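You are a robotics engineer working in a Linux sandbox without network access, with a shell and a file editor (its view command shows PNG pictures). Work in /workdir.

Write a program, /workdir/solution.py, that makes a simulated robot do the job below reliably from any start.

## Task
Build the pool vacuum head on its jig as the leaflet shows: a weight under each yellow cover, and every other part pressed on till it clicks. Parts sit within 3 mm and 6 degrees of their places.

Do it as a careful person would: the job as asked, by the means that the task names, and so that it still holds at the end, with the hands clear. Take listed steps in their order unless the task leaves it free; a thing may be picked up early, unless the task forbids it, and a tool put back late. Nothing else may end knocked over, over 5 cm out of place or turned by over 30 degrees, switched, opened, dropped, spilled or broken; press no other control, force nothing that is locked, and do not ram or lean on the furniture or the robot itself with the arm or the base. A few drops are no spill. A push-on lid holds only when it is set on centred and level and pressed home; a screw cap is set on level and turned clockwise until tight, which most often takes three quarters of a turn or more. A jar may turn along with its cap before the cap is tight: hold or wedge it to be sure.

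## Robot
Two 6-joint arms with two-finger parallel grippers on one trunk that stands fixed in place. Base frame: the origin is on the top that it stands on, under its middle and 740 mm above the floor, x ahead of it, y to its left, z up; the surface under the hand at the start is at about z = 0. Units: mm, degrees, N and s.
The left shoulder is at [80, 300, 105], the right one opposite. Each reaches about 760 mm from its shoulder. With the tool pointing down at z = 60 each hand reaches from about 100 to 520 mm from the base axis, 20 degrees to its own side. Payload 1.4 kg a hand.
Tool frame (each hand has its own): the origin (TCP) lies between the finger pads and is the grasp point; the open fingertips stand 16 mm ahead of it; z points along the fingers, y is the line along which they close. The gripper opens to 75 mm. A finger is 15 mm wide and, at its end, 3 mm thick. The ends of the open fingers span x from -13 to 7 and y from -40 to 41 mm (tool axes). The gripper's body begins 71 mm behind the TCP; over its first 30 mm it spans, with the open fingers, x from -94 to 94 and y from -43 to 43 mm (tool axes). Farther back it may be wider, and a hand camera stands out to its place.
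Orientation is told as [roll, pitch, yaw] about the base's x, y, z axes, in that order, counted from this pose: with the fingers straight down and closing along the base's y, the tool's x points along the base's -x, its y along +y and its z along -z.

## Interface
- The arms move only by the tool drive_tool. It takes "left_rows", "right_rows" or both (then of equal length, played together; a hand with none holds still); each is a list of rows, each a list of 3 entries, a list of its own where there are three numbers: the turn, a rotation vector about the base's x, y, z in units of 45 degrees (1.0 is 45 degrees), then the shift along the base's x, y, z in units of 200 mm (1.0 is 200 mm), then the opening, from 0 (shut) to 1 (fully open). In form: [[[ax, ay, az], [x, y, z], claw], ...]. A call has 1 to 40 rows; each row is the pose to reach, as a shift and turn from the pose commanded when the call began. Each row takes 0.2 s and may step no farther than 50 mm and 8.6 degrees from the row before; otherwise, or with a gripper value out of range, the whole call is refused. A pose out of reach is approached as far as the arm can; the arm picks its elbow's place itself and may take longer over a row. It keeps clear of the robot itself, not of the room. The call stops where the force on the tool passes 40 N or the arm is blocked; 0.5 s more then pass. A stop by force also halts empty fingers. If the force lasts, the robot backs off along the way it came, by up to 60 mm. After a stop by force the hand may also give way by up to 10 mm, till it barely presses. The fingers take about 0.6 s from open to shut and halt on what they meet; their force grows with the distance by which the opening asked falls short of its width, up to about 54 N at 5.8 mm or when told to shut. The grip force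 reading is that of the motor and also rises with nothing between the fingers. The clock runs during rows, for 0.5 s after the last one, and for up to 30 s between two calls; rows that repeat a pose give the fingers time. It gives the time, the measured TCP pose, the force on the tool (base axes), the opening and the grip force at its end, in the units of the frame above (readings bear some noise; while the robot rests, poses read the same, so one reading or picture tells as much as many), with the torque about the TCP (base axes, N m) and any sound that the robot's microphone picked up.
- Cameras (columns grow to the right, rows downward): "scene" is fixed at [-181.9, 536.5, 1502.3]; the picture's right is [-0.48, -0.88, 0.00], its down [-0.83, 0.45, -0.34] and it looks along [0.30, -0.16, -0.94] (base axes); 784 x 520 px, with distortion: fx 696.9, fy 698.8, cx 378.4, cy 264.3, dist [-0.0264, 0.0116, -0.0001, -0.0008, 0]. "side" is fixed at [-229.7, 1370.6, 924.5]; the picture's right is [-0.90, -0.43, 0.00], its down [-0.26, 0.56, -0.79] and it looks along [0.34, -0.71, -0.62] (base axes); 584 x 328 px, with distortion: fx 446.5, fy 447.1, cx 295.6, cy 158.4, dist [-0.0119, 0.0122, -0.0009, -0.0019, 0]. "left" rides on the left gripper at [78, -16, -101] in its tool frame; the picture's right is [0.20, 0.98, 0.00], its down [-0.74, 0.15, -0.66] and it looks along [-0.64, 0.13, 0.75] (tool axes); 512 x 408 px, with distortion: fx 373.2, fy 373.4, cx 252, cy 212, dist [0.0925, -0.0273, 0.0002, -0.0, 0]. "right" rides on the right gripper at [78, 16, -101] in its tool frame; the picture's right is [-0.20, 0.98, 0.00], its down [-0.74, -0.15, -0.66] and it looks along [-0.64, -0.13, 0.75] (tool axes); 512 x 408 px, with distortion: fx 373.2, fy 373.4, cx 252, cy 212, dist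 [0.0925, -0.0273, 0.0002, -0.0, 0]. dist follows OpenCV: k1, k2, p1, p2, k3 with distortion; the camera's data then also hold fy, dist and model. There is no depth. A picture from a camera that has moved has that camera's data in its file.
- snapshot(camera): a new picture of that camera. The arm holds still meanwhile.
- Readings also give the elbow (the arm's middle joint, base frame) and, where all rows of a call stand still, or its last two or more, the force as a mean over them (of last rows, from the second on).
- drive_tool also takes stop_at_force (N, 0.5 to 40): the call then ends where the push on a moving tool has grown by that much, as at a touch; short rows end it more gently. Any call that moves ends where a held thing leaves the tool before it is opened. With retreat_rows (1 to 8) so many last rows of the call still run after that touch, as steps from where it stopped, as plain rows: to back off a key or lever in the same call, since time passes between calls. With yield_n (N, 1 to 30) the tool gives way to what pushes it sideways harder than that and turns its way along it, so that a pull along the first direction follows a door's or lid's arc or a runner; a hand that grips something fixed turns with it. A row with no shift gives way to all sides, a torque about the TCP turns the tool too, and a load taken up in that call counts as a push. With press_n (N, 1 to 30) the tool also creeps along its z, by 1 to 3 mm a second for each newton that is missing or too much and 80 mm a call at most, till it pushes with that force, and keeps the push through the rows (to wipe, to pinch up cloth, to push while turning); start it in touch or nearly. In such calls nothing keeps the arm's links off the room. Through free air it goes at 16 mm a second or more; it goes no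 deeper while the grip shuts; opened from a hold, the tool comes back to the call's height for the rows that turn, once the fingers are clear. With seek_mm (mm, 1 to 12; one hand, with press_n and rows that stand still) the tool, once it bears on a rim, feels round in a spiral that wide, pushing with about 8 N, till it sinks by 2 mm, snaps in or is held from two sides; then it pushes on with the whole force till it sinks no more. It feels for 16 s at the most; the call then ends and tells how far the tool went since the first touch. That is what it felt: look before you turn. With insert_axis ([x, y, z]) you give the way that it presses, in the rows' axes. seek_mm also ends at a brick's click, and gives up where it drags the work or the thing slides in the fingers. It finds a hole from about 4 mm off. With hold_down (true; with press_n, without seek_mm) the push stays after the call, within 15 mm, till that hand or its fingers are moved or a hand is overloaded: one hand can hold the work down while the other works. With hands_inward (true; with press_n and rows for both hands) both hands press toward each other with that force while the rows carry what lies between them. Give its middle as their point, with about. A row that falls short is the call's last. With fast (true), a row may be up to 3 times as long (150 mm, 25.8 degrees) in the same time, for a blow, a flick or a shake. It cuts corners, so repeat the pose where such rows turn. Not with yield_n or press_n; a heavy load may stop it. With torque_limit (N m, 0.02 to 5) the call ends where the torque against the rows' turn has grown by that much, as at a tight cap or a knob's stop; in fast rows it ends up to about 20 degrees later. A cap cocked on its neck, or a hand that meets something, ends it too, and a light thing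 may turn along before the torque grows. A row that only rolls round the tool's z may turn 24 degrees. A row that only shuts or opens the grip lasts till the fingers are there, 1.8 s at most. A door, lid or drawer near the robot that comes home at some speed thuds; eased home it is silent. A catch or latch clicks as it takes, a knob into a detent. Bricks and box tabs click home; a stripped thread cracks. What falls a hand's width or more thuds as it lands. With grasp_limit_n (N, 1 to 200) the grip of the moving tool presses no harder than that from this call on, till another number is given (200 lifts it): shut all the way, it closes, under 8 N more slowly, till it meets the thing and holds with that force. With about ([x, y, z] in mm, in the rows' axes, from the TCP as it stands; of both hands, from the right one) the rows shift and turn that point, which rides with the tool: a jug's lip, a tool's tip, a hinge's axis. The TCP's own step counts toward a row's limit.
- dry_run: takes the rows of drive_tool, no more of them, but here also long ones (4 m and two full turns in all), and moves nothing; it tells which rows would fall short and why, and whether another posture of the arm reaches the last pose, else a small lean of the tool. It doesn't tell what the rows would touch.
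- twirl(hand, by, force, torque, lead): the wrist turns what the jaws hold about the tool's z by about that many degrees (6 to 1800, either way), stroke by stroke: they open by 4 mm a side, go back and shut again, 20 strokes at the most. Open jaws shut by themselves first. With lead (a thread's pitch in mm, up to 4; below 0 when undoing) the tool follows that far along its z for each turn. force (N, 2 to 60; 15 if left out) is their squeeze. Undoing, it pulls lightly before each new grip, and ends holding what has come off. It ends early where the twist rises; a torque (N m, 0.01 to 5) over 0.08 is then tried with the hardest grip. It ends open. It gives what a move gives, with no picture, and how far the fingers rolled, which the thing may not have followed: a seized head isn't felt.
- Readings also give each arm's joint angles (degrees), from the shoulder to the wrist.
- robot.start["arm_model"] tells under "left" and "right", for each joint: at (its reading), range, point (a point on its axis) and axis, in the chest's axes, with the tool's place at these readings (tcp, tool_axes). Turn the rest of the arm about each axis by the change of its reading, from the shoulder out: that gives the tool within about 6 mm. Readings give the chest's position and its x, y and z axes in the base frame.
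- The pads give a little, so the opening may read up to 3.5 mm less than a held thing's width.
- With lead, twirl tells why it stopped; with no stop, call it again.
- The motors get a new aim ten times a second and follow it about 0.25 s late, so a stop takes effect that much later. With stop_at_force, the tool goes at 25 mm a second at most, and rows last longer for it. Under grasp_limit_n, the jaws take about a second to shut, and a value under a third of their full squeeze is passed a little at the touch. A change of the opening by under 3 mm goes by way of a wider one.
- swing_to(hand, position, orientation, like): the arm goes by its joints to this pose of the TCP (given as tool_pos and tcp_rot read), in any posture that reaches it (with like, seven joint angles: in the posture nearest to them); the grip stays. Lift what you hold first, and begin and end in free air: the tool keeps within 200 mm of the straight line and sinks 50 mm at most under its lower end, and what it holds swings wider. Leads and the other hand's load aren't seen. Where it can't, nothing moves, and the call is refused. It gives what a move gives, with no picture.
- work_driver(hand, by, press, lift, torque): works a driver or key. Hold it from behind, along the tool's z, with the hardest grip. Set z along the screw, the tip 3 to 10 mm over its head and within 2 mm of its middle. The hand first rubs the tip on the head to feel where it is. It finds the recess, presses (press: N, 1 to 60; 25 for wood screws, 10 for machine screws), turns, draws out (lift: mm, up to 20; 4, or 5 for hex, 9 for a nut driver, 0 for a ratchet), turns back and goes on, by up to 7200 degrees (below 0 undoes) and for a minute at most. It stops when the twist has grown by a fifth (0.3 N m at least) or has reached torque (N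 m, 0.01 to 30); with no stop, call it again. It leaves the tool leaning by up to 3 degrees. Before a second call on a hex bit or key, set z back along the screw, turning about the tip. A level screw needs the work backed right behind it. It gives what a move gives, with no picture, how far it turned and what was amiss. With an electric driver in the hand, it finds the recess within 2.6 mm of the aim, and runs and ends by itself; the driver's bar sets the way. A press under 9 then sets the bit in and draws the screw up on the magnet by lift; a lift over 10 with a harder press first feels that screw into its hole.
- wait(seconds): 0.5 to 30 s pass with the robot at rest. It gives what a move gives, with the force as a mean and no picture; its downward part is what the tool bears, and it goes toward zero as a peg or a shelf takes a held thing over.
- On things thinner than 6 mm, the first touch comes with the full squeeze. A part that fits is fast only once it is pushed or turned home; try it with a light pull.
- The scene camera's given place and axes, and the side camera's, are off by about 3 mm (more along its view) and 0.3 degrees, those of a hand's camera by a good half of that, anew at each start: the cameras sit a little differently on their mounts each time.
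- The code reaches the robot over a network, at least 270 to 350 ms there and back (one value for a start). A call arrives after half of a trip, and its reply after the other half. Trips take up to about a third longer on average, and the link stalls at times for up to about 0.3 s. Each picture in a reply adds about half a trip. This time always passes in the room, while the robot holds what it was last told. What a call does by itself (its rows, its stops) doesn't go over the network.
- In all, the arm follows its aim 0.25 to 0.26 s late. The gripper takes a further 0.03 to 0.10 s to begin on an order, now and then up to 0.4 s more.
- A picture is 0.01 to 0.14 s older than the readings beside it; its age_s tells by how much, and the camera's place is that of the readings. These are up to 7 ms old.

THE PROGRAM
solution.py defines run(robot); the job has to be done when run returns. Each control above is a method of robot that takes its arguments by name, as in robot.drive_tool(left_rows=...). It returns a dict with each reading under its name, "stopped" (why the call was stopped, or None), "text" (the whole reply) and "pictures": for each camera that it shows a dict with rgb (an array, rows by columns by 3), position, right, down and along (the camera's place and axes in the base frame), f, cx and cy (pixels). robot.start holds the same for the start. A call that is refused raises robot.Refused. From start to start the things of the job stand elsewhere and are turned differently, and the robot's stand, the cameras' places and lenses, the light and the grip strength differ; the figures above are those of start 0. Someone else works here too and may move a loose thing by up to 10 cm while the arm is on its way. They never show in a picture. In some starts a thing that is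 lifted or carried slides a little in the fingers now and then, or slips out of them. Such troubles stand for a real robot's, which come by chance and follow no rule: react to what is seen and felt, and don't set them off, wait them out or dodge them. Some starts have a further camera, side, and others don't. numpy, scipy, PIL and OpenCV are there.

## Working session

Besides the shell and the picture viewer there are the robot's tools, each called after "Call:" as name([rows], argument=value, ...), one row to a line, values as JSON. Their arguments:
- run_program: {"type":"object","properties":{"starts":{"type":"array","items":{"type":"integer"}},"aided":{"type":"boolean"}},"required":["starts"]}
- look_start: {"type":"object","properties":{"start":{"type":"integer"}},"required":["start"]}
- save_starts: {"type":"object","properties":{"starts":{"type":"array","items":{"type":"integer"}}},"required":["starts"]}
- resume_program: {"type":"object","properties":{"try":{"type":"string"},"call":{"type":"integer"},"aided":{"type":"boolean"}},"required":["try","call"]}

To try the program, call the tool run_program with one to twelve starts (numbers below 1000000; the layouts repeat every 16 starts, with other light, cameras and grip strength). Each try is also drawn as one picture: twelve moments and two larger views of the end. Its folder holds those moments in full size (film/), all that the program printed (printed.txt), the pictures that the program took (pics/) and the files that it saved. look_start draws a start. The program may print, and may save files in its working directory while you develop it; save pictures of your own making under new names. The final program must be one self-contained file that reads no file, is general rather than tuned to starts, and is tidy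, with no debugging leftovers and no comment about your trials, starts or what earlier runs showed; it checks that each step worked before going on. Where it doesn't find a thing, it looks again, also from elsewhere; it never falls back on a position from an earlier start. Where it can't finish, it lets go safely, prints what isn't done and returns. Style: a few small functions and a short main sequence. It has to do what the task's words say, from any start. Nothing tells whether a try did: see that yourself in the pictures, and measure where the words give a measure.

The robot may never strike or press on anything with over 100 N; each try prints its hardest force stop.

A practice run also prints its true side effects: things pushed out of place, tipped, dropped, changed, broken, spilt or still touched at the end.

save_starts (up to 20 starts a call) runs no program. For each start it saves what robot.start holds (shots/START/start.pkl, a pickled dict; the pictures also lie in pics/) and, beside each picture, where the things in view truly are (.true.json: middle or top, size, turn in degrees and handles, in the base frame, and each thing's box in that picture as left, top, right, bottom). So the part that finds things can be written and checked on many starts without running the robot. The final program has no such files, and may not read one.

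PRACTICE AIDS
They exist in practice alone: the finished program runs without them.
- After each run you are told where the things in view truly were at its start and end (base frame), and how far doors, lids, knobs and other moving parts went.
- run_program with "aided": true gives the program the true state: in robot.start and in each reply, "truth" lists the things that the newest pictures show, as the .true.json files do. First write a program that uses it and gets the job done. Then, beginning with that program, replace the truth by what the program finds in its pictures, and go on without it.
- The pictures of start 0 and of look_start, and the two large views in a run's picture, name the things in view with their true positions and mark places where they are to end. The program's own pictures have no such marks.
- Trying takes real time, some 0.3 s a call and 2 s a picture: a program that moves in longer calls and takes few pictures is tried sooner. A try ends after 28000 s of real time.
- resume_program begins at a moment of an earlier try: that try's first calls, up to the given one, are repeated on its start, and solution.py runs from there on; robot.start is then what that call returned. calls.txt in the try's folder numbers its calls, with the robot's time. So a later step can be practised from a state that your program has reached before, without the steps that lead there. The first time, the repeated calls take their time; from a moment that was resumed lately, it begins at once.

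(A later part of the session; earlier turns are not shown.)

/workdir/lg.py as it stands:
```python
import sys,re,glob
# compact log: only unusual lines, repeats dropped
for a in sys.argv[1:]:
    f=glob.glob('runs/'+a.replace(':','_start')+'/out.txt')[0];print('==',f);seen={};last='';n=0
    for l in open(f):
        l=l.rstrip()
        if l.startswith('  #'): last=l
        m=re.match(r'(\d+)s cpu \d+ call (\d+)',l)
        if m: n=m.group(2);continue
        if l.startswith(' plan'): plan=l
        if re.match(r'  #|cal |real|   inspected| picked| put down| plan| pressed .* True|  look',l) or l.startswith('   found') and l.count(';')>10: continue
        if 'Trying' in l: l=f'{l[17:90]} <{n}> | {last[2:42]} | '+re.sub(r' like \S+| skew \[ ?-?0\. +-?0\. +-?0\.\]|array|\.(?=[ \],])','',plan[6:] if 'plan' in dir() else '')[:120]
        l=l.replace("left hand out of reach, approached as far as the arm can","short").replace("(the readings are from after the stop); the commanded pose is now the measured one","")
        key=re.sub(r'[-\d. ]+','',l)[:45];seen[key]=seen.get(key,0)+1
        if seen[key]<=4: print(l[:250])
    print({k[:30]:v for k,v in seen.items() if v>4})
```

Call:
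run_program(starts=[177,167,178,179,182,183,184,185,190,3217,189,186])

```text
start 177: the program ran to its end; ended at 1660 s after 933 calls; force stops 0; side effects: none; picture: runs/038_start177/film.png
truly, at the start (base frame, mm): steel weight middle [345.0, 104.0, 7.0], turned -78.0 degrees; steel weight middle [444.0, 87.0, 7.0], turned 134.0 degrees; steel weight middle [593.0, -37.0, 7.0], turned -98.0 degrees; steel weight middle [207.0, 47.0, 7.0], turned 53.0 degrees; vacuum wheel middle [625.0, 711.0, 18.0], turned 72.0 degrees; vacuum wheel middle [360.0, 683.0, 27.0], turned 105.0 degrees; vacuum wheel middle [490.0, 818.0, 18.0], turned -71.0 degrees; vacuum wheel middle [372.0, 584.0, 18.0], turned 158.0 degrees; vacuum wheel middle [213.0, 610.0, 18.0], turned -125.0 degrees; vacuum wheel middle [641.0, 647.0, 18.0], turned -1.0 degrees; vacuum wheel middle [391.0, 826.0, 18.0], turned 148.0 degrees; vacuum wheel middle [478.0, 477.0, 18.0], turned -104.0 degrees; weight cover middle [364.0, -46.0, 9.0], turned -28.0 degrees; weight cover middle [470.0, 190.0, 9.0], turned -93.0 degrees; weight cover middle [469.0, 317.0, 9.0], turned 167.0 degrees; weight cover middle [451.0, -43.0, 9.0], turned -91.0 degrees
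truly, at the end (base frame, mm): steel weight middle [315.0, 276.0, 32.0], turned -90.0 degrees; steel weight middle [315.0, 424.0, 32.0], turned -90.0 degrees; steel weight middle [316.0, 486.0, 32.0], turned -90.0 degrees; steel weight middle [315.0, 213.0, 32.0], turned 90.0 degrees; vacuum wheel middle [257.0, 494.0, 34.0], turned 90.0 degrees; vacuum wheel middle [373.0, 494.0, 34.0], turned 91.0 degrees; vacuum wheel middle [257.0, 299.0, 34.0], turned -90.0 degrees; vacuum wheel middle [373.0, 299.0, 34.0], turned 90.0 degrees; vacuum wheel middle [373.0, 204.0, 34.0], turned 91.0 degrees; vacuum wheel middle [257.0, 399.0, 34.0], turned -90.0 degrees; vacuum wheel middle [257.0, 204.0, 34.0], turned 91.0 degrees; vacuum wheel middle [373.0, 399.0, 34.0], turned -89.0 degrees; weight cover middle [315.0, 423.0, 34.0], turned -90.0 degrees; weight cover middle [315.0, 275.0, 34.0], turned -90.0 degrees; weight cover middle [315.0, 213.0, 34.0], turned 90.0 degrees; weight cover middle [315.0, 485.0, 34.0], turned -90.0 degrees
1660s The vacuum head is built.

start 167: the program ran to its end; ended at 1306 s after 835 calls; force stops 0; side effects: none; picture: runs/038_start167/film.png
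truly, at the start (base frame, mm): steel weight middle [232.0, 14.0, 7.0], turned -14.0 degrees; steel weight middle [356.0, -106.0, 7.0], turned -150.0 degrees; steel weight middle [342.0, 85.0, 7.0], turned -130.0 degrees; steel weight middle [447.0, 20.0, 7.0], turned -164.0 degrees; vacuum wheel middle [222.0, 782.0, 14.0], turned 40.0 degrees; vacuum wheel middle [421.0, 456.0, 18.0], turned 69.0 degrees; vacuum wheel middle [279.0, 829.0, 18.0], turned -124.0 degrees; vacuum wheel middle [99.0, 663.0, 18.0], turned 11.0 degrees; vacuum wheel middle [306.0, 581.0, 18.0], turned 3.0 degrees; vacuum wheel middle [82.0, 541.0, 18.0], turned -15.0 degrees; vacuum wheel middle [565.0, 621.0, 18.0], turned 85.0 degrees; vacuum wheel middle [153.0, 645.0, 18.0], turned -76.0 degrees; weight cover middle [420.0, 270.0, 9.0], turned -88.0 degrees; weight cover middle [420.0, 190.0, 9.0], turned -93.0 degrees; weight cover middle [467.0, -75.0, 9.0], turned 149.0 degrees; weight cover middle [79.0, 125.0, 9.0], turned 40.0 degrees
truly, at the end (base frame, mm): steel weight middle [264.0, 275.0, 32.0], turned 90.0 degrees; steel weight middle [264.0, 485.0, 32.0], turned 90.0 degrees; steel weight middle [265.0, 424.0, 32.0], turned -90.0 degrees; vacuum wheel middle [206.0, 300.0, 34.0], turned 90.0 degrees; vacuum wheel middle [207.0, 205.0, 34.0], turned 90.0 degrees; vacuum wheel middle [206.0, 495.0, 34.0], turned 90.0 degrees; vacuum wheel middle [322.0, 300.0, 34.0], turned -90.0 degrees; vacuum wheel middle [322.0, 400.0, 34.0], turned -90.0 degrees; vacuum wheel middle [323.0, 205.0, 34.0], turned -90.0 degrees; vacuum wheel middle [206.0, 400.0, 34.0], turned 90.0 degrees; vacuum wheel middle [322.0, 495.0, 34.0], turned -90.0 degrees; weight cover middle [264.0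, 276.0, 34.0], turned -90.0 degrees; weight cover middle [264.0, 424.0, 34.0], turned -90.0 degrees; weight cover middle [264.0, 486.0, 34.0], turned -89.0 degrees; weight cover middle [264.0, 214.0, 34.0], turned 90.0 degrees; hose cuff middle [250.0, 350.0, 60.0], turned 166.0 degrees
1306s The vacuum head is built.

start 178: the program ran to its end; ended at 2055 s after 1252 calls; force stops 0; side effects: none; picture: runs/038_start178/film.png
truly, at the start (base frame, mm): steel weight middle [186.0, 28.0, 7.0], turned 81.0 degrees; steel weight middle [259.0, -53.0, 7.0], turned 127.0 degrees; steel weight middle [600.0, 17.0, 7.0], turned -68.0 degrees; steel weight middle [262.0, 73.0, 7.0], turned -89.0 degrees; vacuum wheel middle [486.0, 805.0, 18.0], turned -174.0 degrees; vacuum wheel middle [310.0, 560.0, 18.0], turned -89.0 degrees; vacuum wheel middle [504.0, 672.0, 18.0], turned -160.0 degrees; vacuum wheel middle [111.0, 506.0, 18.0], turned 0.0 degrees; vacuum wheel middle [383.0, 805.0, 18.0], turned -133.0 degrees; vacuum wheel middle [405.0, 346.0, 18.0], turned -66.0 degrees; vacuum wheel middle [161.0, 641.0, 18.0], turned -59.0 degrees; vacuum wheel middle [165.0, 745.0, 18.0], turned -164.0 degrees; weight cover middle [411.0, 235.0, 9.0], turned -97.0 degrees; weight cover middle [378.0, -76.0, 9.0], turned -43.0 degrees; weight cover middle [361.0, 97.0, 9.0], turned -106.0 degrees; weight cover middle [403.0, 18.0, 9.0], turned -83.0 degrees
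truly, at the end (base frame, mm): steel weight middle [264.0, 276.0, 32.0], turned 90.0 degrees; steel weight middle [264.0, 425.0, 32.0], turned -90.0 degrees; steel weight middle [264.0, 487.0, 32.0], turned -90.0 degrees; vacuum wheel middle [207.0, 495.0, 34.0], turned -90.0 degrees; vacuum wheel middle [323.0, 495.0, 34.0], turned -90.0 degrees; vacuum wheel middle [207.0, 400.0, 34.0], turned 90.0 degrees; vacuum wheel middle [322.0, 205.0, 34.0], turned -90.0 degrees; vacuum wheel middle [206.0, 300.0, 34.0], turned 90.0 degrees; vacuum wheel middle [322.0, 300.0, 34.0], turned -90.0 degrees; vacuum wheel middle [323.0, 400.0, 34.0], turned -90.0 degrees; vacuum wheel middle [206.0, 205.0, 34.0], turned 90.0 degrees; weight cover middle [264.0, 276.0, 34.0], turned -90.0 degrees; weight cover middle [265.0, 486.0, 34.0], turned -90.0 degrees; weight cover middle [264.0, 214.0, 34.0], turned -90.0 degrees; weight cover middle [265.0, 424.0, 34.0], turned -90.0 degrees; hose cuff middle [250.0, 350.0, 60.0], turned 175.0 degrees
2055s The vacuum head is built.

start 179: the program ran to its end; ended at 3093 s after 1047 calls; force stops 0; side effects: none; picture: runs/038_start179/film.png
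truly, at the start (base frame, mm): steel weight middle [144.0, 62.0, 7.0], turned 140.0 degrees; steel weight middle [231.0, 28.0, 7.0], turned 143.0 degrees; steel weight middle [340.0, 94.0, 7.0], turned -140.0 degrees; steel weight middle [197.0, -76.0, 7.0], turned -18.0 degrees; vacuum wheel middle [348.0, 787.0, 18.0], turned -76.0 degrees; vacuum wheel middle [290.0, 573.0, 18.0], turned -45.0 degrees; vacuum wheel middle [141.0, 648.0, 18.0], turned 11.0 degrees; vacuum wheel middle [106.0, 513.0, 18.0], turned -78.0 degrees; vacuum wheel middle [109.0, 764.0, 18.0], turned 117.0 degrees; vacuum wheel middle [530.0, 562.0, 14.0], turned -114.0 degrees; vacuum wheel middle [416.0, 329.0, 18.0], turned -173.0 degrees; vacuum wheel middle [560.0, 738.0, 14.0], turned 163.0 degrees; weight cover middle [411.0, 228.0, 9.0], turned 101.0 degrees; weight cover middle [422.0, 97.0, 9.0], turned 158.0 degrees; weight cover middle [406.0, -74.0, 9.0], turned -135.0 degrees; weight cover middle [531.0, 45.0, 9.0], turned 100.0 degrees
truly, at the end (base frame, mm): steel weight middle [265.0, 487.0, 32.0], turned 90.0 degrees; steel weight middle [265.0, 277.0, 32.0], turned -90.0 degrees; steel weight middle [265.0, 425.0, 32.0], turned 90.0 degrees; vacuum wheel middle [207.0, 301.0, 34.0], turned -90.0 degrees; vacuum wheel middle [323.0, 301.0, 34.0], turned -89.0 degrees; vacuum wheel middle [323.0, 496.0, 34.0], turned -90.0 degrees; vacuum wheel middle [323.0, 401.0, 34.0], turned -90.0 degrees; vacuum wheel middle [109.0, 764.0, 18.0], turned 117.0 degrees; vacuum wheel middle [323.0, 206.0, 34.0], turned -89.0 degrees; vacuum wheel middle [207.0, 206.0, 34.0], turned 90.0 degrees; vacuum wheel middle [443.0, 940.0, 14.0], turned 128.0 degrees; weight cover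 middle [265.0, 215.0, 34.0], turned 90.0 degrees; weight cover middle [265.0, 277.0, 34.0], turned 90.0 degrees; weight cover middle [265.0, 425.0, 34.0], turned -90.0 degrees; weight cover middle [265.0, 487.0, 34.0], turned 90.0 degrees; hose cuff middle [420.0, 455.0, 34.0], turned -74.0 degrees
3092s Not fitted: 2 x wheel, 1 x hose cuff, 1 x handle.

start 182: the program ran to its end; ended at 1369 s after 826 calls; force stops 0; side effects: none; picture: runs/038_start182/film.png
truly, at the start (base frame, mm): steel weight middle [150.0, 94.0, 7.0], turned 144.0 degrees; steel weight middle [276.0, 62.0, 7.0], turned -69.0 degrees; steel weight middle [557.0, -9.0, 7.0], turned 38.0 degrees; steel weight middle [401.0, 138.0, 7.0], turned -29.0 degrees; vacuum wheel middle [168.0, 569.0, 18.0], turned -34.0 degrees; vacuum wheel middle [602.0, 750.0, 18.0], turned 148.0 degrees; vacuum wheel middle [345.0, 776.0, 28.0], turned -40.0 degrees; vacuum wheel middle [123.0, 664.0, 18.0], turned -88.0 degrees; vacuum wheel middle [210.0, 663.0, 18.0], turned 87.0 degrees; vacuum wheel middle [414.0, 612.0, 18.0], turned -94.0 degrees; vacuum wheel middle [582.0, 664.0, 18.0], turned -48.0 degrees; vacuum wheel middle [227.0, 855.0, 18.0], turned -169.0 degrees; weight cover middle [466.0, 348.0, 9.0], turned -69.0 degrees; weight cover middle [461.0, 241.0, 9.0], turned 21.0 degrees; weight cover middle [480.0, 60.0, 9.0], turned 175.0 degrees; weight cover middle [566.0, 106.0, 9.0], turned 106.0 degrees
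truly, at the end (base frame, mm): steel weight middle [315.0, 264.0, 32.0], turned -90.0 degrees; steel weight middle [315.0, 326.0, 32.0], turned -90.0 degrees; steel weight middle [315.0, 537.0, 32.0], turned 90.0 degrees; steel weight middle [314.0, 475.0, 32.0], turned -90.0 degrees; vacuum wheel middle [373.0, 255.0, 34.0], turned -90.0 degrees; vacuum wheel middle [257.0, 545.0, 34.0], turned 90.0 degrees; vacuum wheel middle [257.0, 255.0, 34.0], turned -90.0 degrees; vacuum wheel middle [373.0, 350.0, 34.0], turned -90.0 degrees; vacuum wheel middle [373.0, 450.0, 34.0], turned -90.0 degrees; vacuum wheel middle [373.0, 545.0, 34.0], turned -90.0 degrees; vacuum wheel middle [257.0, 450.0, 34.0], turned -90.0 degrees; vacuum wheel middle [257.0, 350.0, 34.0], turned 90.0 degrees; weight cover middle [315.0, 326.0, 34.0], turned -90.0 degrees; weight cover middle [315.0, 264.0, 34.0], turned 90.0 degrees; weight cover middle [315.0, 474.0, 34.0], turned 90.0 degrees; weight cover middle [315.0, 536.0, 34.0], turned 90.0 degrees
1368s The vacuum head is built.

start 183: the program ran to its end; ended at 1471 s after 916 calls; force stops 0; side effects: none; picture: runs/038_start183/film.png
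truly, at the start (base frame, mm): steel weight middle [232.0, 14.0, 7.0], turned -14.0 degrees; steel weight middle [356.0, -106.0, 7.0], turned -150.0 degrees; steel weight middle [342.0, 85.0, 7.0], turned -130.0 degrees; steel weight middle [447.0, 20.0, 7.0], turned -164.0 degrees; vacuum wheel middle [222.0, 782.0, 14.0], turned 40.0 degrees; vacuum wheel middle [421.0, 456.0, 18.0], turned 69.0 degrees; vacuum wheel middle [279.0, 829.0, 18.0], turned -124.0 degrees; vacuum wheel middle [99.0, 663.0, 18.0], turned 11.0 degrees; vacuum wheel middle [306.0, 581.0, 18.0], turned 3.0 degrees; vacuum wheel middle [82.0, 541.0, 18.0], turned -15.0 degrees; vacuum wheel middle [565.0, 621.0, 18.0], turned 85.0 degrees; vacuum wheel middle [153.0, 645.0, 18.0], turned -76.0 degrees; weight cover middle [420.0, 270.0, 9.0], turned -88.0 degrees; weight cover middle [420.0, 190.0, 9.0], turned -93.0 degrees; weight cover middle [467.0, -75.0, 9.0], turned 149.0 degrees; weight cover middle [79.0, 125.0, 9.0], turned 40.0 degrees
truly, at the end (base frame, mm): steel weight middle [264.0, 276.0, 32.0], turned 89.0 degrees; steel weight middle [266.0, 485.0, 32.0], turned 90.0 degrees; steel weight middle [264.0, 214.0, 32.0], turned -90.0 degrees; steel weight middle [265.0, 424.0, 32.0], turned -90.0 degrees; vacuum wheel middle [323.0, 300.0, 34.0], turned 90.0 degrees; vacuum wheel middle [207.0, 300.0, 34.0], turned 90.0 degrees; vacuum wheel middle [208.0, 495.0, 34.0], turned 89.0 degrees; vacuum wheel middle [323.0, 400.0, 34.0], turned -90.0 degrees; vacuum wheel middle [324.0, 495.0, 34.0], turned -90.0 degrees; vacuum wheel middle [323.0, 205.0, 34.0], turned -90.0 degrees; vacuum wheel middle [207.0, 400.0, 34.0], turned 90.0 degrees; vacuum wheel middle [207.0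, 205.0, 34.0], turned -90.0 degrees; weight cover middle [265.0, 276.0, 34.0], turned -90.0 degrees; weight cover middle [265.0, 424.0, 34.0], turned -90.0 degrees; weight cover middle [266.0, 486.0, 34.0], turned -90.0 degrees; weight cover middle [265.0, 214.0, 34.0], turned 90.0 degrees
1471s The vacuum head is built.

start 184: the program ran to its end; ended at 1381 s after 838 calls; force stops 0; side effects: none; picture: runs/038_start184/film.png
truly, at the start (base frame, mm): steel weight middle [378.0, -99.0, 7.0], turned 47.0 degrees; steel weight middle [129.0, -35.0, 7.0], turned -172.0 degrees; steel weight middle [188.0, 34.0, 7.0], turned 92.0 degrees; steel weight middle [470.0, -97.0, 7.0], turned 13.0 degrees; vacuum wheel middle [325.0, 800.0, 18.0], turned 140.0 degrees; vacuum wheel middle [585.0, 598.0, 18.0], turned 42.0 degrees; vacuum wheel middle [425.0, 805.0, 18.0], turned 119.0 degrees; vacuum wheel middle [214.0, 812.0, 18.0], turned -72.0 degrees; vacuum wheel middle [167.0, 730.0, 18.0], turned -142.0 degrees; vacuum wheel middle [252.0, 668.0, 27.0], turned 0.0 degrees; vacuum wheel middle [45.0, 614.0, 18.0], turned 66.0 degrees; vacuum wheel middle [522.0, 704.0, 18.0], turned -165.0 degrees; weight cover middle [422.0, 296.0, 9.0], turned 94.0 degrees; weight cover middle [410.0, 110.0, 9.0], turned -112.0 degrees; weight cover middle [446.0, 24.0, 9.0], turned 180.0 degrees; weight cover middle [288.0, -52.0, 9.0], turned -24.0 degrees
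truly, at the end (base frame, mm): steel weight middle [265.0, 423.0, 32.0], turned 90.0 degrees; steel weight middle [264.0, 213.0, 32.0], turned -90.0 degrees; steel weight middle [265.0, 485.0, 32.0], turned 90.0 degrees; vacuum wheel middle [323.0, 494.0, 34.0], turned 91.0 degrees; vacuum wheel middle [207.0, 495.0, 34.0], turned 90.0 degrees; vacuum wheel middle [207.0, 300.0, 34.0], turned 90.0 degrees; vacuum wheel middle [207.0, 205.0, 34.0], turned -90.0 degrees; vacuum wheel middle [323.0, 399.0, 34.0], turned 90.0 degrees; vacuum wheel middle [323.0, 299.0, 34.0], turned -90.0 degrees; vacuum wheel middle [323.0, 204.0, 34.0], turned -90.0 degrees; vacuum wheel middle [207.0, 400.0, 34.0], turned -90.0 degrees; weight cover middle [265.0, 424.0, 34.0], turned 90.0 degrees; weight cover middle [265.0, 276.0, 34.0], turned -90.0 degrees; weight cover middle [265.0, 486.0, 34.0], turned -90.0 degrees; weight cover middle [265.0, 214.0, 34.0], turned 90.0 degrees; hose cuff middle [251.0, 350.0, 60.0], turned 144.0 degrees
1380s The vacuum head is built.

start 185: the program ran to its end; ended at 1584 s after 900 calls; force stops 0; side effects: none; picture: runs/038_start185/film.png
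truly, at the start (base frame, mm): steel weight middle [360.0, 2.0, 7.0], turned -20.0 degrees; steel weight middle [124.0, 92.0, 7.0], turned -29.0 degrees; steel weight middle [356.0, 103.0, 7.0], turned 164.0 degrees; steel weight middle [187.0, 1.0, 7.0], turned 143.0 degrees; vacuum wheel middle [178.0, 687.0, 18.0], turned 51.0 degrees; vacuum wheel middle [509.0, 777.0, 18.0], turned 108.0 degrees; vacuum wheel middle [343.0, 666.0, 27.0], turned -40.0 degrees; vacuum wheel middle [182.0, 612.0, 18.0], turned -70.0 degrees; vacuum wheel middle [288.0, 841.0, 18.0], turned 37.0 degrees; vacuum wheel middle [502.0, 630.0, 18.0], turned 12.0 degrees; vacuum wheel middle [273.0, 766.0, 18.0], turned -123.0 degrees; vacuum wheel middle [322.0, 587.0, 14.0], turned -63.0 degrees; weight cover middle [426.0, 241.0, 9.0], turned 31.0 degrees; weight cover middle [224.0, 85.0, 9.0], turned 89.0 degrees; weight cover middle [431.0, 124.0, 9.0], turned -87.0 degrees; weight cover middle [581.0, 31.0, 9.0], turned -158.0 degrees
truly, at the end (base frame, mm): steel weight middle [265.0, 276.0, 32.0], turned 90.0 degrees; steel weight middle [266.0, 486.0, 32.0], turned 90.0 degrees; steel weight middle [265.0, 424.0, 32.0], turned -90.0 degrees; steel weight middle [265.0, 214.0, 32.0], turned -90.0 degrees; vacuum wheel middle [323.0, 495.0, 34.0], turned -90.0 degrees; vacuum wheel middle [207.0, 495.0, 34.0], turned 90.0 degrees; vacuum wheel middle [323.0, 400.0, 34.0], turned -89.0 degrees; vacuum wheel middle [323.0, 205.0, 34.0], turned -90.0 degrees; vacuum wheel middle [207.0, 300.0, 34.0], turned -90.0 degrees; vacuum wheel middle [207.0, 400.0, 34.0], turned -90.0 degrees; vacuum wheel middle [207.0, 205.0, 34.0], turned -89.0 degrees; vacuum wheel middle [323.0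, 300.0, 34.0], turned -89.0 degrees; weight cover middle [265.0, 276.0, 34.0], turned 90.0 degrees; weight cover middle [265.0, 214.0, 34.0], turned 90.0 degrees; weight cover middle [265.0, 424.0, 34.0], turned -90.0 degrees; weight cover middle [265.0, 486.0, 34.0], turned -90.0 degrees
1584s The vacuum head is built.

start 190: the program ran to its end; ended at 1560 s after 980 calls; force stops 0; side effects: none; picture: runs/038_start190/film.png
truly, at the start (base frame, mm): steel weight middle [116.0, 18.0, 7.0], turned -24.0 degrees; steel weight middle [76.0, 132.0, 7.0], turned 79.0 degrees; steel weight middle [455.0, 26.0, 7.0], turned 107.0 degrees; steel weight middle [341.0, 30.0, 7.0], turned 76.0 degrees; vacuum wheel middle [274.0, 584.0, 18.0], turned -108.0 degrees; vacuum wheel middle [169.0, 714.0, 18.0], turned -75.0 degrees; vacuum wheel middle [286.0, 836.0, 18.0], turned -174.0 degrees; vacuum wheel middle [106.0, 562.0, 18.0], turned -129.0 degrees; vacuum wheel middle [441.0, 475.0, 18.0], turned 172.0 degrees; vacuum wheel middle [175.0, 610.0, 18.0], turned -42.0 degrees; vacuum wheel middle [271.0, 721.0, 27.0], turned -107.0 degrees; vacuum wheel middle [504.0, 611.0, 18.0], turned 136.0 degrees; weight cover middle [401.0, 97.0, 9.0], turned -71.0 degrees; weight cover middle [428.0, 377.0, 9.0], turned -77.0 degrees; weight cover middle [209.0, 26.0, 9.0], turned 0.0 degrees; weight cover middle [586.0, -32.0, 9.0], turned 162.0 degrees
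truly, at the end (base frame, mm): steel weight middle [266.0, 486.0, 32.0], turned 90.0 degrees; steel weight middle [265.0, 276.0, 32.0], turned 90.0 degrees; steel weight middle [265.0, 424.0, 32.0], turned 90.0 degrees; vacuum wheel middle [323.0, 400.0, 34.0], turned -90.0 degrees; vacuum wheel middle [208.0, 205.0, 34.0], turned -90.0 degrees; vacuum wheel middle [207.0, 400.0, 34.0], turned 90.0 degrees; vacuum wheel middle [324.0, 300.0, 34.0], turned 89.0 degrees; vacuum wheel middle [323.0, 495.0, 34.0], turned 90.0 degrees; vacuum wheel middle [324.0, 205.0, 34.0], turned -89.0 degrees; vacuum wheel middle [207.0, 495.0, 34.0], turned 90.0 degrees; vacuum wheel middle [208.0, 300.0, 34.0], turned 90.0 degrees; weight cover middle [266.0, 276.0, 34.0], turned -89.0 degrees; weight cover middle [265.0, 424.0, 34.0], turned -90.0 degrees; weight cover middle [266.0, 214.0, 34.0], turned 90.0 degrees; weight cover middle [265.0, 486.0, 34.0], turned 90.0 degrees; hose cuff middle [251.0, 350.0, 60.0], turned -112.0 degrees
1560s The vacuum head is built.

start 3217: the program ran to its end; ended at 1512 s after 854 calls; force stops 0; side effects: none; picture: runs/038_start3217/film.png
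truly, at the start (base frame, mm): steel weight middle [345.0, 104.0, 7.0], turned -78.0 degrees; steel weight middle [444.0, 87.0, 7.0], turned 134.0 degrees; steel weight middle [593.0, -37.0, 7.0], turned -98.0 degrees; steel weight middle [207.0, 47.0, 7.0], turned 53.0 degrees; vacuum wheel middle [625.0, 711.0, 18.0], turned 72.0 degrees; vacuum wheel middle [360.0, 683.0, 27.0], turned 105.0 degrees; vacuum wheel middle [490.0, 818.0, 18.0], turned -71.0 degrees; vacuum wheel middle [372.0, 584.0, 18.0], turned 158.0 degrees; vacuum wheel middle [213.0, 610.0, 18.0], turned -125.0 degrees; vacuum wheel middle [641.0, 647.0, 18.0], turned -1.0 degrees; vacuum wheel middle [391.0, 826.0, 18.0], turned 148.0 degrees; vacuum wheel middle [478.0, 477.0, 18.0], turned -104.0 degrees; weight cover middle [364.0, -46.0, 9.0], turned -28.0 degrees; weight cover middle [470.0, 190.0, 9.0], turned -93.0 degrees; weight cover middle [469.0, 317.0, 9.0], turned 167.0 degrees; weight cover middle [451.0, -43.0, 9.0], turned -91.0 degrees
truly, at the end (base frame, mm): steel weight middle [315.0, 277.0, 32.0], turned -90.0 degrees; steel weight middle [314.0, 425.0, 32.0], turned -90.0 degrees; steel weight middle [315.0, 486.0, 32.0], turned -90.0 degrees; steel weight middle [315.0, 215.0, 32.0], turned 90.0 degrees; vacuum wheel middle [257.0, 495.0, 34.0], turned 90.0 degrees; vacuum wheel middle [373.0, 495.0, 34.0], turned 90.0 degrees; vacuum wheel middle [257.0, 300.0, 34.0], turned -90.0 degrees; vacuum wheel middle [373.0, 300.0, 34.0], turned 90.0 degrees; vacuum wheel middle [373.0, 205.0, 34.0], turned 91.0 degrees; vacuum wheel middle [257.0, 400.0, 34.0], turned -90.0 degrees; vacuum wheel middle [257.0, 205.0, 34.0], turned 90.0 degrees; vacuum wheel middle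 [373.0, 400.0, 34.0], turned -90.0 degrees; weight cover middle [315.0, 276.0, 34.0], turned -90.0 degrees; weight cover middle [315.0, 424.0, 34.0], turned -90.0 degrees; weight cover middle [315.0, 214.0, 34.0], turned 90.0 degrees; weight cover middle [315.0, 486.0, 34.0], turned -90.0 degrees
1512s The vacuum head is built.

start 189: the program ran to its end; ended at 4028 s after 2156 calls; force stops 0; side effects: none; picture: runs/038_start189/film.png
truly, at the start (base frame, mm): steel weight middle [432.0, 121.0, 7.0], turned -23.0 degrees; steel weight middle [162.0, -73.0, 7.0], turned -95.0 degrees; steel weight middle [271.0, 40.0, 7.0], turned 31.0 degrees; steel weight middle [476.0, -3.0, 7.0], turned 70.0 degrees; vacuum wheel middle [434.0, 457.0, 18.0], turned 65.0 degrees; vacuum wheel middle [120.0, 391.0, 18.0], turned -71.0 degrees; vacuum wheel middle [356.0, 577.0, 18.0], turned -21.0 degrees; vacuum wheel middle [164.0, 678.0, 18.0], turned 22.0 degrees; vacuum wheel middle [526.0, 575.0, 18.0], turned -75.0 degrees; vacuum wheel middle [263.0, 565.0, 19.0], turned 9.0 degrees; vacuum wheel middle [66.0, 492.0, 18.0], turned 46.0 degrees; vacuum wheel middle [318.0, 869.0, 18.0], turned 123.0 degrees; weight cover middle [422.0, 233.0, 9.0], turned -145.0 degrees; weight cover middle [420.0, -93.0, 9.0], turned 178.0 degrees; weight cover middle [177.0, 3.0, 9.0], turned 99.0 degrees; weight cover middle [355.0, 55.0, 9.0], turned 3.0 degrees
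truly, at the end (base frame, mm): steel weight middle [264.0, 423.0, 32.0], turned 90.0 degrees; steel weight middle [264.0, 275.0, 32.0], turned -90.0 degrees; steel weight middle [264.0, 213.0, 32.0], turned 90.0 degrees; steel weight middle [264.0, 486.0, 32.0], turned 90.0 degrees; vacuum wheel middle [323.0, 495.0, 34.0], turned 90.0 degrees; vacuum wheel middle [207.0, 400.0, 34.0], turned -90.0 degrees; vacuum wheel middle [323.0, 300.0, 34.0], turned -89.0 degrees; vacuum wheel middle [323.0, 400.0, 34.0], turned -90.0 degrees; vacuum wheel middle [207.0, 205.0, 34.0], turned -90.0 degrees; vacuum wheel middle [323.0, 205.0, 34.0], turned -89.0 degrees; vacuum wheel middle [66.0, 492.0, 18.0], turned 46.0 degrees; vacuum wheel middle [207.0, 300.0, 34.0], turned 90.0 degrees; weight cover middle [265.0, 424.0, 34.0], turned -90.0 degrees; weight cover middle [265.0, 486.0, 34.0], turned -90.0 degrees; weight cover middle [265.0, 276.0, 34.0], turned 90.0 degrees; weight cover middle [265.0, 214.0, 34.0], turned 90.0 degrees
4027s Not fitted: 1 x wheel, 1 x hose cuff, 1 x handle.

start 186: the program ran to its end; ended at 1506 s after 903 calls; force stops 0; side effects: none; picture: runs/038_start186/film.png
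truly, at the start (base frame, mm): steel weight middle [253.0, -56.0, 7.0], turned 8.0 degrees; steel weight middle [57.0, 112.0, 7.0], turned 43.0 degrees; steel weight middle [439.0, 359.0, 7.0], turned -172.0 degrees; steel weight middle [134.0, 101.0, 7.0], turned -139.0 degrees; vacuum wheel middle [524.0, 578.0, 18.0], turned 153.0 degrees; vacuum wheel middle [305.0, 571.0, 18.0], turned -169.0 degrees; vacuum wheel middle [179.0, 721.0, 14.0], turned 129.0 degrees; vacuum wheel middle [530.0, 681.0, 18.0], turned -167.0 degrees; vacuum wheel middle [172.0, 625.0, 18.0], turned 113.0 degrees; vacuum wheel middle [124.0, 742.0, 18.0], turned -105.0 degrees; vacuum wheel middle [346.0, 665.0, 27.0], turned 119.0 degrees; vacuum wheel middle [381.0, 837.0, 18.0], turned 163.0 degrees; weight cover middle [427.0, 115.0, 9.0], turned -135.0 degrees; weight cover middle [258.0, 65.0, 9.0], turned -179.0 degrees; weight cover middle [568.0, 27.0, 9.0], turned -40.0 degrees; weight cover middle [395.0, -26.0, 9.0], turned 15.0 degrees
truly, at the end (base frame, mm): steel weight middle [264.0, 277.0, 32.0], turned 90.0 degrees; steel weight middle [264.0, 424.0, 32.0], turned -90.0 degrees; steel weight middle [264.0, 486.0, 32.0], turned -90.0 degrees; steel weight middle [266.0, 215.0, 32.0], turned -90.0 degrees; vacuum wheel middle [207.0, 400.0, 34.0], turned 90.0 degrees; vacuum wheel middle [323.0, 401.0, 34.0], turned 91.0 degrees; vacuum wheel middle [323.0, 206.0, 34.0], turned 91.0 degrees; vacuum wheel middle [206.0, 495.0, 34.0], turned -90.0 degrees; vacuum wheel middle [323.0, 301.0, 34.0], turned 91.0 degrees; vacuum wheel middle [207.0, 205.0, 34.0], turned 90.0 degrees; vacuum wheel middle [322.0, 496.0, 34.0], turned 91.0 degrees; vacuum wheel middle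 [207.0, 300.0, 34.0], turned 90.0 degrees; weight cover middle [265.0, 214.0, 34.0], turned -90.0 degrees; weight cover middle [265.0, 276.0, 34.0], turned -90.0 degrees; weight cover middle [264.0, 486.0, 34.0], turned 90.0 degrees; weight cover middle [265.0, 424.0, 34.0], turned 90.0 degrees
1505s The vacuum head is built.
```

```bash
cd /workdir; python lg.py $(ls -d runs/038* | sed 's/runs\///; s/_start/:/') | grep -v "^  dry\|^{}"
```

```text
== runs/038_start167/out.txt
 pressed weight False [-0.1 -0.4  5.5] lead [-0.5 -1.4  1.3] lags 0.5 0.7 0.8 2.0 W
the wheel is not where it was seen. <661> | #663 m_whe 0.22/4 [-24.5  10.9  -1. ] [  | wheel at [339  91  19] cost 2 w 14 q [30 21 98 61 90 75] stop None
   found whe [308 117  15] 1.01;
 pressed handle False [-1.1  1.3 20.3] lead [-0.6 -1.2 -0.4] lags 0.7 0.7 0.0 -0.4 -0.2 1.1 2.4 3.5 W 4.8
!! The vacuum head is built.
== runs/038_start177/out.txt
 pressed weight False [-0.4 -0.8  8.7] lead [-2.2 -0.2  0.8] lags 0.3 0.9 2.2 W
 pressed weight False [-0.6 -0.4  7.7] lead [-2.6  0.4 -0.1] lags 0.2 0.9 2.0 2.7 W
 pressed weight False [-0.5 -0.6  7.8] lead [-1.3  1.5 -0.5] lags 0.4 0.6 1.7 3.0 W
the weight does not go home. <96> | #137 seat (0.58 0.56) 0.58/2 [-0.  -0.   | weight at [450  90   7] cost 3 w 28 q [ 34  40  74  66  90 -95] stop None
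  call 172 {'stopped': 'stopped in row 7 (left hand): the held thing left the tool; the commanded pose is now the measured one'} F [-4.0, 1.2, -1.9] at [359.0, 171.8, 106.4]
the weight slipped out. <157> | #164 m_wei 0.81/5 [-0.2 -0.9 -0. ] [-0.2 | weight at [328  75  13] cost 9 w 28 q [ 37  19 103  56  70 -83] stop None
   found wei [319  62   7] 1.09;
   found hos [460 411  34] 0.90;
   found whe [648 652  19] 0.81;
!! The vacuum head is built.
== runs/038_start178/out.txt
the weight is not where it was seen. <88> | #91 m_wei 0.02/4 [43.3 -3.8 -0.3] [ 0.1  | weight at [261 -53   7] cost 2 w 28 q [ 67  34  84  62  90 -80] stop None
   found wei [175 -44   7] 1.06;
the weight cannot be taken as it lies. <130> | #133 m_wei 0.76/4 [-1.3 -0.8 -1.4] [-0.3 | weight at [602  18   7] cost 28 w 28 q [  40   68   35   62  122 -117] stop None
the wheel is not where it was seen. <560> | #562 m_whe 0.18/4 [-24.3  15.4  -1.1] [  | wheel at [342  90  20] cost 5 w 14 q [30 22 97 62 90 75] stop None
   found whe [311 118  15] 0.94;
  call 640 {} F [7.0, -0.1, 24.0] at [208.8, 300.0, 52.9]
  call 641 {} F [9.9, -0.5, 27.9] at [209.1, 300.2, 52.4]
 pressed wheel False [-2.6  0.5 -1.4] lead [ 0.6 -0.4 -0.7] lags 0.6 -0.0 0.8 0.7 0.4 0.1 -0.2 -0.3 0.0 -0.4 0.4 -0.5 0.1 0.0 0.6 0.3 0.1 -0.3 0.5 0.6 1.5 2.8 4.0 W 4.9 5.9 6.9 7.9
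  call 673 {} F [11.7, 0.6, 29.5] at [209.2, 299.2, 52.5]
 pressed wheel False [-2.7 -0.3 -1.2] lead [ 1.  -0.6 -0.6] lags -0.1 -0.2 -0.2 0.3 -0.1 0.3 -0.3 0.1 -0.1 0.0 0.1 0.3 -0.3 -0.1 0.6 0.3 0.6 -0.0 -0.4 0.3 1.7 3.0 W 4.0 5.3 5.7 6.9 8.2
  call 706 {} F [9.9, 1.2, 28.8] at [209.1, 300.4, 52.5]
 pressed wheel False [-2.3  0.1 -1.3] lead [ 0.9 -0.  -1.6] lags 0.8 0.7 -0.0 -0.3 -0.4 0.5 0.3 -0.0 0.1 0.2 0.0 -0.4 -0.2 0.8 -0.3 0.2 -0.1 0.5 -0.5 0.1 1.2 2.5 3.8 W 4.7 5.7 6.8 8.0
the wheel does not go home. <595> | #678 seat (0.73 0.73) 0.73/2 [-0.  -0.   | wheel at [341  90  20] cost 4 w 14 q [ 42  25  92  63  90 -47] stop None
 pressed wheel False [-2.2 -0.1  1.3] lead [ 1.2 -0.8 -1.4] lags 1.2 0.2 0.4 0.4 1.1 0.4 1.1 0.2 0.7 0.2 0.0 -0.1 0.3 0.6 0.6 1.3 0.2 0.2 0.1 1.4 2.6 3.9 W 5.1 6.2 7.5
the wheel does not go home. <725> | #804 seat (0.69 0.69) 0.69/2 [-0.   0.   | wheel at [339  89  19] cost 11 w 14 q [38 26 90 61 90 -7] stop None
  call 983 {'stopped': 'stopped in row 8 (left hand): the held thing left the tool; the commanded pose is now the measured one'} F [0.9, 1.6, 1.9] at [395.6, 677.0, 119.8]
the wheel slipped out. <964> | #973 m_whe 0.67/5 [3.1 1.1 1. ] [ 0.1 -0 | wheel at [483 807  18] cost 26 w 14 skew [  1 -10   0] q [-45  67  31  41 118  47] stop (([340,  89,  19]), ([0, 0, 1]))
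   found whe [466 747  15] 0.93;
!! The vacuum head is built.
{'pressedwheelFalse[]lead[]lagsW': 6}
== runs/038_start179/out.txt
   found whe [542 752  15] 0.94;
the wheel cannot be taken as it lies. <24> | #26 m_whe 0.88/4 [-2.9  4.6 -3.7] [ -2.3 | wheel at [542 752  15] cost 103 w 38 q [-39  62  46  28 119  57] stop (([ 80, 589,  19]), ([0, 0, 1]))
   found whe [536 759  15] 0.95;
the wheel cannot be taken as it lies. <29> | #31 m_whe 0.90/4 [-2.9  5.7 -3.7] [0.2 0 | wheel at [536 759  15] cost 40 w 38 q [-39  61  49  23 119  44] stop (([ 80, 589,  19]), ([0, 0, 1]))
   found whe [533 765  15] 0.96;
the wheel cannot be taken as it lies. <34> | #36 m_whe 0.90/4 [-3.9  6.4 -3.3] [ 0.9  | wheel at [533 765  15] cost 43 w 38 q [-39  62  47  24 119  44] stop (([ 80, 589,  19]), ([0, 0, 1]))
   found whe [529 772  15] 0.95;
the wheel cannot be taken as it lies. <39> | #41 m_whe 0.90/4 [-4.1  6.2 -3.2] [ 0.5  | wheel at [529 772  15] cost 48 w 38 q [-40  63  46  24 119  44] stop (([ 80, 589,  19]), ([0, 0, 1]))
 pressed weight False [ 0.6 -0.1  2.7] lead [ 0.4 -0.1  0.2] lags -0.4 -0.5 0.1 0.3 0.6 1.6 2.5 W
  call 330 {} F [-5.7, -0.8, 25.5] at [268.1, 416.9, 46.8]
 pressed cover False [ 1.  -0.6  0.1] lead [ 0.9  0.7 -0.2] lags 0.4 0.2 0.2 -0.7 0.3 1.2 2.2 3.4 W 4.6 5.5 5.9 6.3 7.5
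the wheel is not where it was seen. <618> | #620 m_whe 0.43/4 [-1.4  1.5  1. ] [ 1.  | wheel at [102 760  19] cost 6 w 14 q [-87  38  72  58  74 -53] stop None
the wheel is not where it was seen. <623> | #625 m_whe 0.41/4 [-0.5  1.4  0.7] [  0. | wheel at [102 760  19] cost 6 w 14 q [-87  38  72  58  74 -53] stop None
  call 672 {'heard': 'pop'} F [1.2, -0.3, 0.8] at [209.3, 298.6, 60.9]
the wheel does not sit in its seat. <631> | #649 seat (0.75 0.78) 0.75/2 [ 0.1 -0.1  | wheel at [341 781  19] cost 8 w 14 q [-70  49  62  44  48 -55] stop None
  call 695 {'heard': 'snap'} F [1.9, -1.3, 1.6] at [219.8, 297.8, 66.9]
  call 696 {'heard': 'pop'} F [2.2, -0.6, -1.9] at [233.1, 297.6, 102.3]
  call 725 {'heard': 'pop'} F [-0.4, -0.1, 0.4] at [218.5, 298.8, 65.4]
the wheel does not sit in its seat. <681> | #702 seat (0.72 0.73) 0.72/2 [-0.1 -0.1  | wheel at [204 298  35] cost 21 w 14 q [  0   9 119  76  90   0] stop None
  call 745 {'heard': 'snap'} F [-3.0, -1.9, -0.8] at [208.7, 298.3, 64.6]
  call 746 {'heard': 'pop'} F [0.7, 0.2, -2.6] at [210.2, 297.7, 108.8]
no way to take a wheel to its seat. <780> | #783 m_whe 0.83/4 [ 1.   2.2 -3.1] [-0.  | wheel at [434 936  12] cost inf w 14 q [-46  83  17  69 150 -14] stop None
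no way to take a wheel to its seat. <789> | #792 m_whe 0.79/4 [ 0.4 -0.6 -0.4] [-0.4 | wheel at [435 936  11] cost inf w 14 q [-46  83  17  71 150 -12] stop None
no way to take a wheel to its seat. <798> | #801 m_whe 0.82/4 [-0.7  2.1 -1.8] [0.3  | wheel at [434 938   9] cost inf w 14 q [-46  83  17  71 151 -12] stop None
no way to take a wheel to its seat. <807> | #810 m_whe 0.77/4 [-0.3  0.3  0. ] [ 0.1 | wheel at [434 938   9] cost inf w 14 q [-46  83  17  71 151 -12] stop None
!! Not fitted: 2 x wheel, 1 x hose cuff, 1 x handle.
{'foundwhe[];': 18, 'thewheelcannotbetakenasitlies<': 9, 'nowaytotakeawheeltoitsseat<>|#': 30}
== runs/038_start182/out.txt
the wheel is not where it was seen. <635> | #638 m_whe 0.13/4 [13.2 25.   0.6] [ 22. | wheel at [370 135  18] cost 2 w 14 q [28 24 94 58 90 -2] stop None
   found whe [397 160  15] 0.93;
!! The vacuum head is built.
== runs/038_start183/out.txt
   found whe [ 77 549  19] 0.50;
  call 582 {} F [11.7, -1.1, 28.2] at [211.0, 301.1, 52.0]
 pressed wheel False [-2.   0.5 -1.8] lead [-0.3  0.5 -1.2] lags 0.2 -0.1 -0.3 0.4 0.3 0.2 0.8 0.3 0.6 0.7 0.6 0.2 0.4 -0.0 0.7 0.7 0.4 0.6 0.2 0.9 1.2 2.4 3.7 W 4.6 5.5 6.2 7.6
  call 610 {'heard': 'pop'} F [1.6, 1.1, 8.5] at [212.8, 300.5, 54.2]
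the wheel does not sit in its seat. <538> | #587 seat (0.84 0.85) 0.84/2 [-0.  -0.   | wheel at [416 463  19] cost 5 w 14 q [-22  31  83  63  86 -48] stop None
the fingers missed the wheel. <617> | #626 m_whe 0.75/5 [-0.2  0.4  0.1] [-0.1 | wheel at [202 308  34] cost 24 w 14 q [ -1  14 116  78  91  -2] stop None
   found whe [197 306  44] 0.81;
  call 649 {'heard': 'snap'} F [0.0, 0.3, 1.6] at [207.4, 301.9, 64.2]
  call 650 {'heard': 'pop'} F [0.3, 1.1, -2.9] at [208.0, 301.3, 107.5]
the wheel is not where it was seen. <752> | #754 m_whe 0.21/4 [-21.8  13.1  -1.3] [  | wheel at [339  90  19] cost 2 w 14 q [30 21 98 61 90 75] stop None
   found whe [312 116  15] 1.00;
!! The vacuum head is built.
{'dryeveryrowisinreach': 5}
== runs/038_start184/out.txt
  call 789 {'heard': 'pop'} F [-1.8, 0.1, -1.2] at [317.8, 352.4, 142.7]
the handle does not sit in its seat. <743> | #763 seat (0.69 0.71) 0.69/2 [0.  0.  0. | handle at [341 571  66] cost 14 w 28 q [-57  18  90  68  75 106] stop None
  call 807 {'heard': 'snap'} F [0.6, -0.2, 0.9] at [316.2, 348.1, 143.0]
  call 808 {'heard': 'pop'} F [-1.3, -0.5, -2.0] at [315.7, 348.0, 186.5]
!! The vacuum head is built.
== runs/038_start185/out.txt
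the wheel is not where it was seen. <327> | #329 m_whe 0.21/4 [31.8 -6.5 -1.2] [ -8. | wheel at [ 94 573  20] cost 1 w 14 q [-84  13 109  59  90   6] stop None
   found whe [129 563  15] 0.99;
the wheel cannot be taken as it lies. <522> | #528 m_whe 0.69/5 [ 2.3  0.5 -0.3] [-0.4 | wheel at [290 841  19] cost 6 w 14 q [-55  55  54  42 137  53] stop None
!! The vacuum head is built.
== runs/038_start186/out.txt
   found whe [155 720  15] 0.90;
   not seated weight [   0. -136.    7.]
the weight does not sit in its seat. <52> | #83 check 0.70/1 [-0.6  0.8  0.4] [-7.4  | weight at [128  93   7] cost 1 w 28 q [ 69   3 126  51  90  15] stop None
the weight cannot be taken as it lies. <154> | #161 m_wei 0.52/9 [ 32.8 -15.4   8.3] [- | weight at [430 350   7] cost 2 w 28 q [ -1  27  95  58  90 -78] stop None
no way to take a weight to its seat. <203> | #201 check 0.96/1 [-0.   0.2  1.5] [-0.5 | weight at [463 336  14] cost inf w 28 q [  18   53  148 -111  163   90] stop None
the weight is not where it was seen. <206> | #208 m_wei 0.45/4 [ 19.2 -34.3  -7. ] [- | weight at [463 336  14] cost inf w 28 q [  18   53  148 -111  163   90] stop None
   found wei [419 270   7] 1.10;
  call 366 {} F [-1.6, 3.1, 25.1] at [258.6, 427.9, 46.5]
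!! The vacuum head is built.
== runs/038_start189/out.txt
 pressed weight False [-2.  -0.9  5. ] lead [-1.  -0.6 -1.2] lags 0.5 1.2 1.5 1.9 2.1 W
 pressed weight False [-2.1 -0.4  3.2] lead [-1.2  0.5 -2. ] lags 0.3 1.3 1.0 1.5 1.4 2.5 W
the cover is not where it was seen. <203> | #205 m_cov 0.00/4 [ 0. -0.  0.] [ 0.  0. | cover at [354  56   9] cost 1 w 42 q [ 44  35  83  63  90 -39] stop None
   found cov [291   4   9] 1.12;
no wheel found. <731> | #659 seat (0.79 0.80) 0.79/2 [-0.1 -0.   | wheel at [339  90  18] cost 2 w 14 q [38 26 91 61 90 -7] stop None
no wheel found. <780> | #659 seat (0.79 0.80) 0.79/2 [-0.1 -0.   | wheel at [339  90  18] cost 2 w 14 q [38 26 91 61 90 -7] stop None
no wheel found. <830> | #659 seat (0.79 0.80) 0.79/2 [-0.1 -0.   | wheel at [339  90  18] cost 2 w 14 q [38 26 91 61 90 -7] stop None
no wheel found. <879> | #659 seat (0.79 0.80) 0.79/2 [-0.1 -0.   | wheel at [339  90  18] cost 2 w 14 q [38 26 91 61 90 -7] stop None
!! Not fitted: 1 x wheel, 1 x hose cuff, 1 x handle.
{'nowheelfound<>|#seat()/[|wheel': 30}
== runs/038_start190/out.txt
  call 564 {'heard': 'pop'} F [1.0, -1.0, 1.3] at [209.4, 298.7, 58.2]
the wheel does not sit in its seat. <521> | #540 seat (0.82 0.86) 0.82/2 [ 0.2 -0.   | wheel at [499 607  19] cost 6 w 14 q [-34  43  66  44  97  12] stop None
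  call 583 {'heard': 'snap'} F [0.8, -0.3, 1.2] at [209.6, 299.4, 61.9]
  call 584 {'heard': 'pop'} F [0.0, 0.2, -1.9] at [209.8, 299.0, 106.6]
  call 605 {'heard': 'pop'} F [-3.6, 0.5, 12.9] at [223.2, 297.8, 68.9]
 pressed wheel False [2.8 0.4 9.7] lead [ 1.4  0.4 -0.7] lags 0.2 -0.1 0.6 0.1 -0.2 -0.5 -0.5 -0.8 -0.2 -0.5 -0.3 1.0 2.1 2.5 3.5 W 3.4 4.1
 pressed wheel False [1.2 0.  8.3] lead [-0.1  1.2 -0.8] lags 0.1 0.5 1.4 -0.1 0.8 0.6 0.3 0.1 0.2 -0.2 -1.0 -0.0 1.5 1.8 2.8 3.8 W 3.7 4.3
 pressed wheel False [1.4 0.2 8.5] lead [ 0.7  1.4 -1.6] lags 0.3 0.1 0.6 0.3 0.0 -0.5 -0.2 0.1 -0.8 -1.7 -1.0 0.4 1.5 2.9 W 2.1 2.9 W 3.5 4.5
the wheel does not go home. <570> | #637 seat (0.80 0.78) 0.80/2 [-0.  -0.   | wheel at [206 296  33] cost 22 w 14 q [  1  14 116  77  90   1] stop None
   found han [407 290  68] 0.93;
   REVIEW 9 14
   not seated cover [  0. -74.   9.]
   not seated cover [  0. -74.   9.]
!! The vacuum head is built.
== runs/038_start3217/out.txt
 pressed weight False [ 0.5 -0.6  7.2] lead [-3.   0.4 -0.4] lags -0.1 0.2 1.3 2.1 W
the weight slipped out. <159> | #165 m_wei 0.67/5 [ 0.8  0.3 -0.2] [ 0.2 | weight at [277  22   9] cost 2 w 28 q [53 31 88 62 90 -7] stop None
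   found wei [279  24   7] 1.02;
   found whe [644 647  19] 0.93;
!! The vacuum head is built.
```

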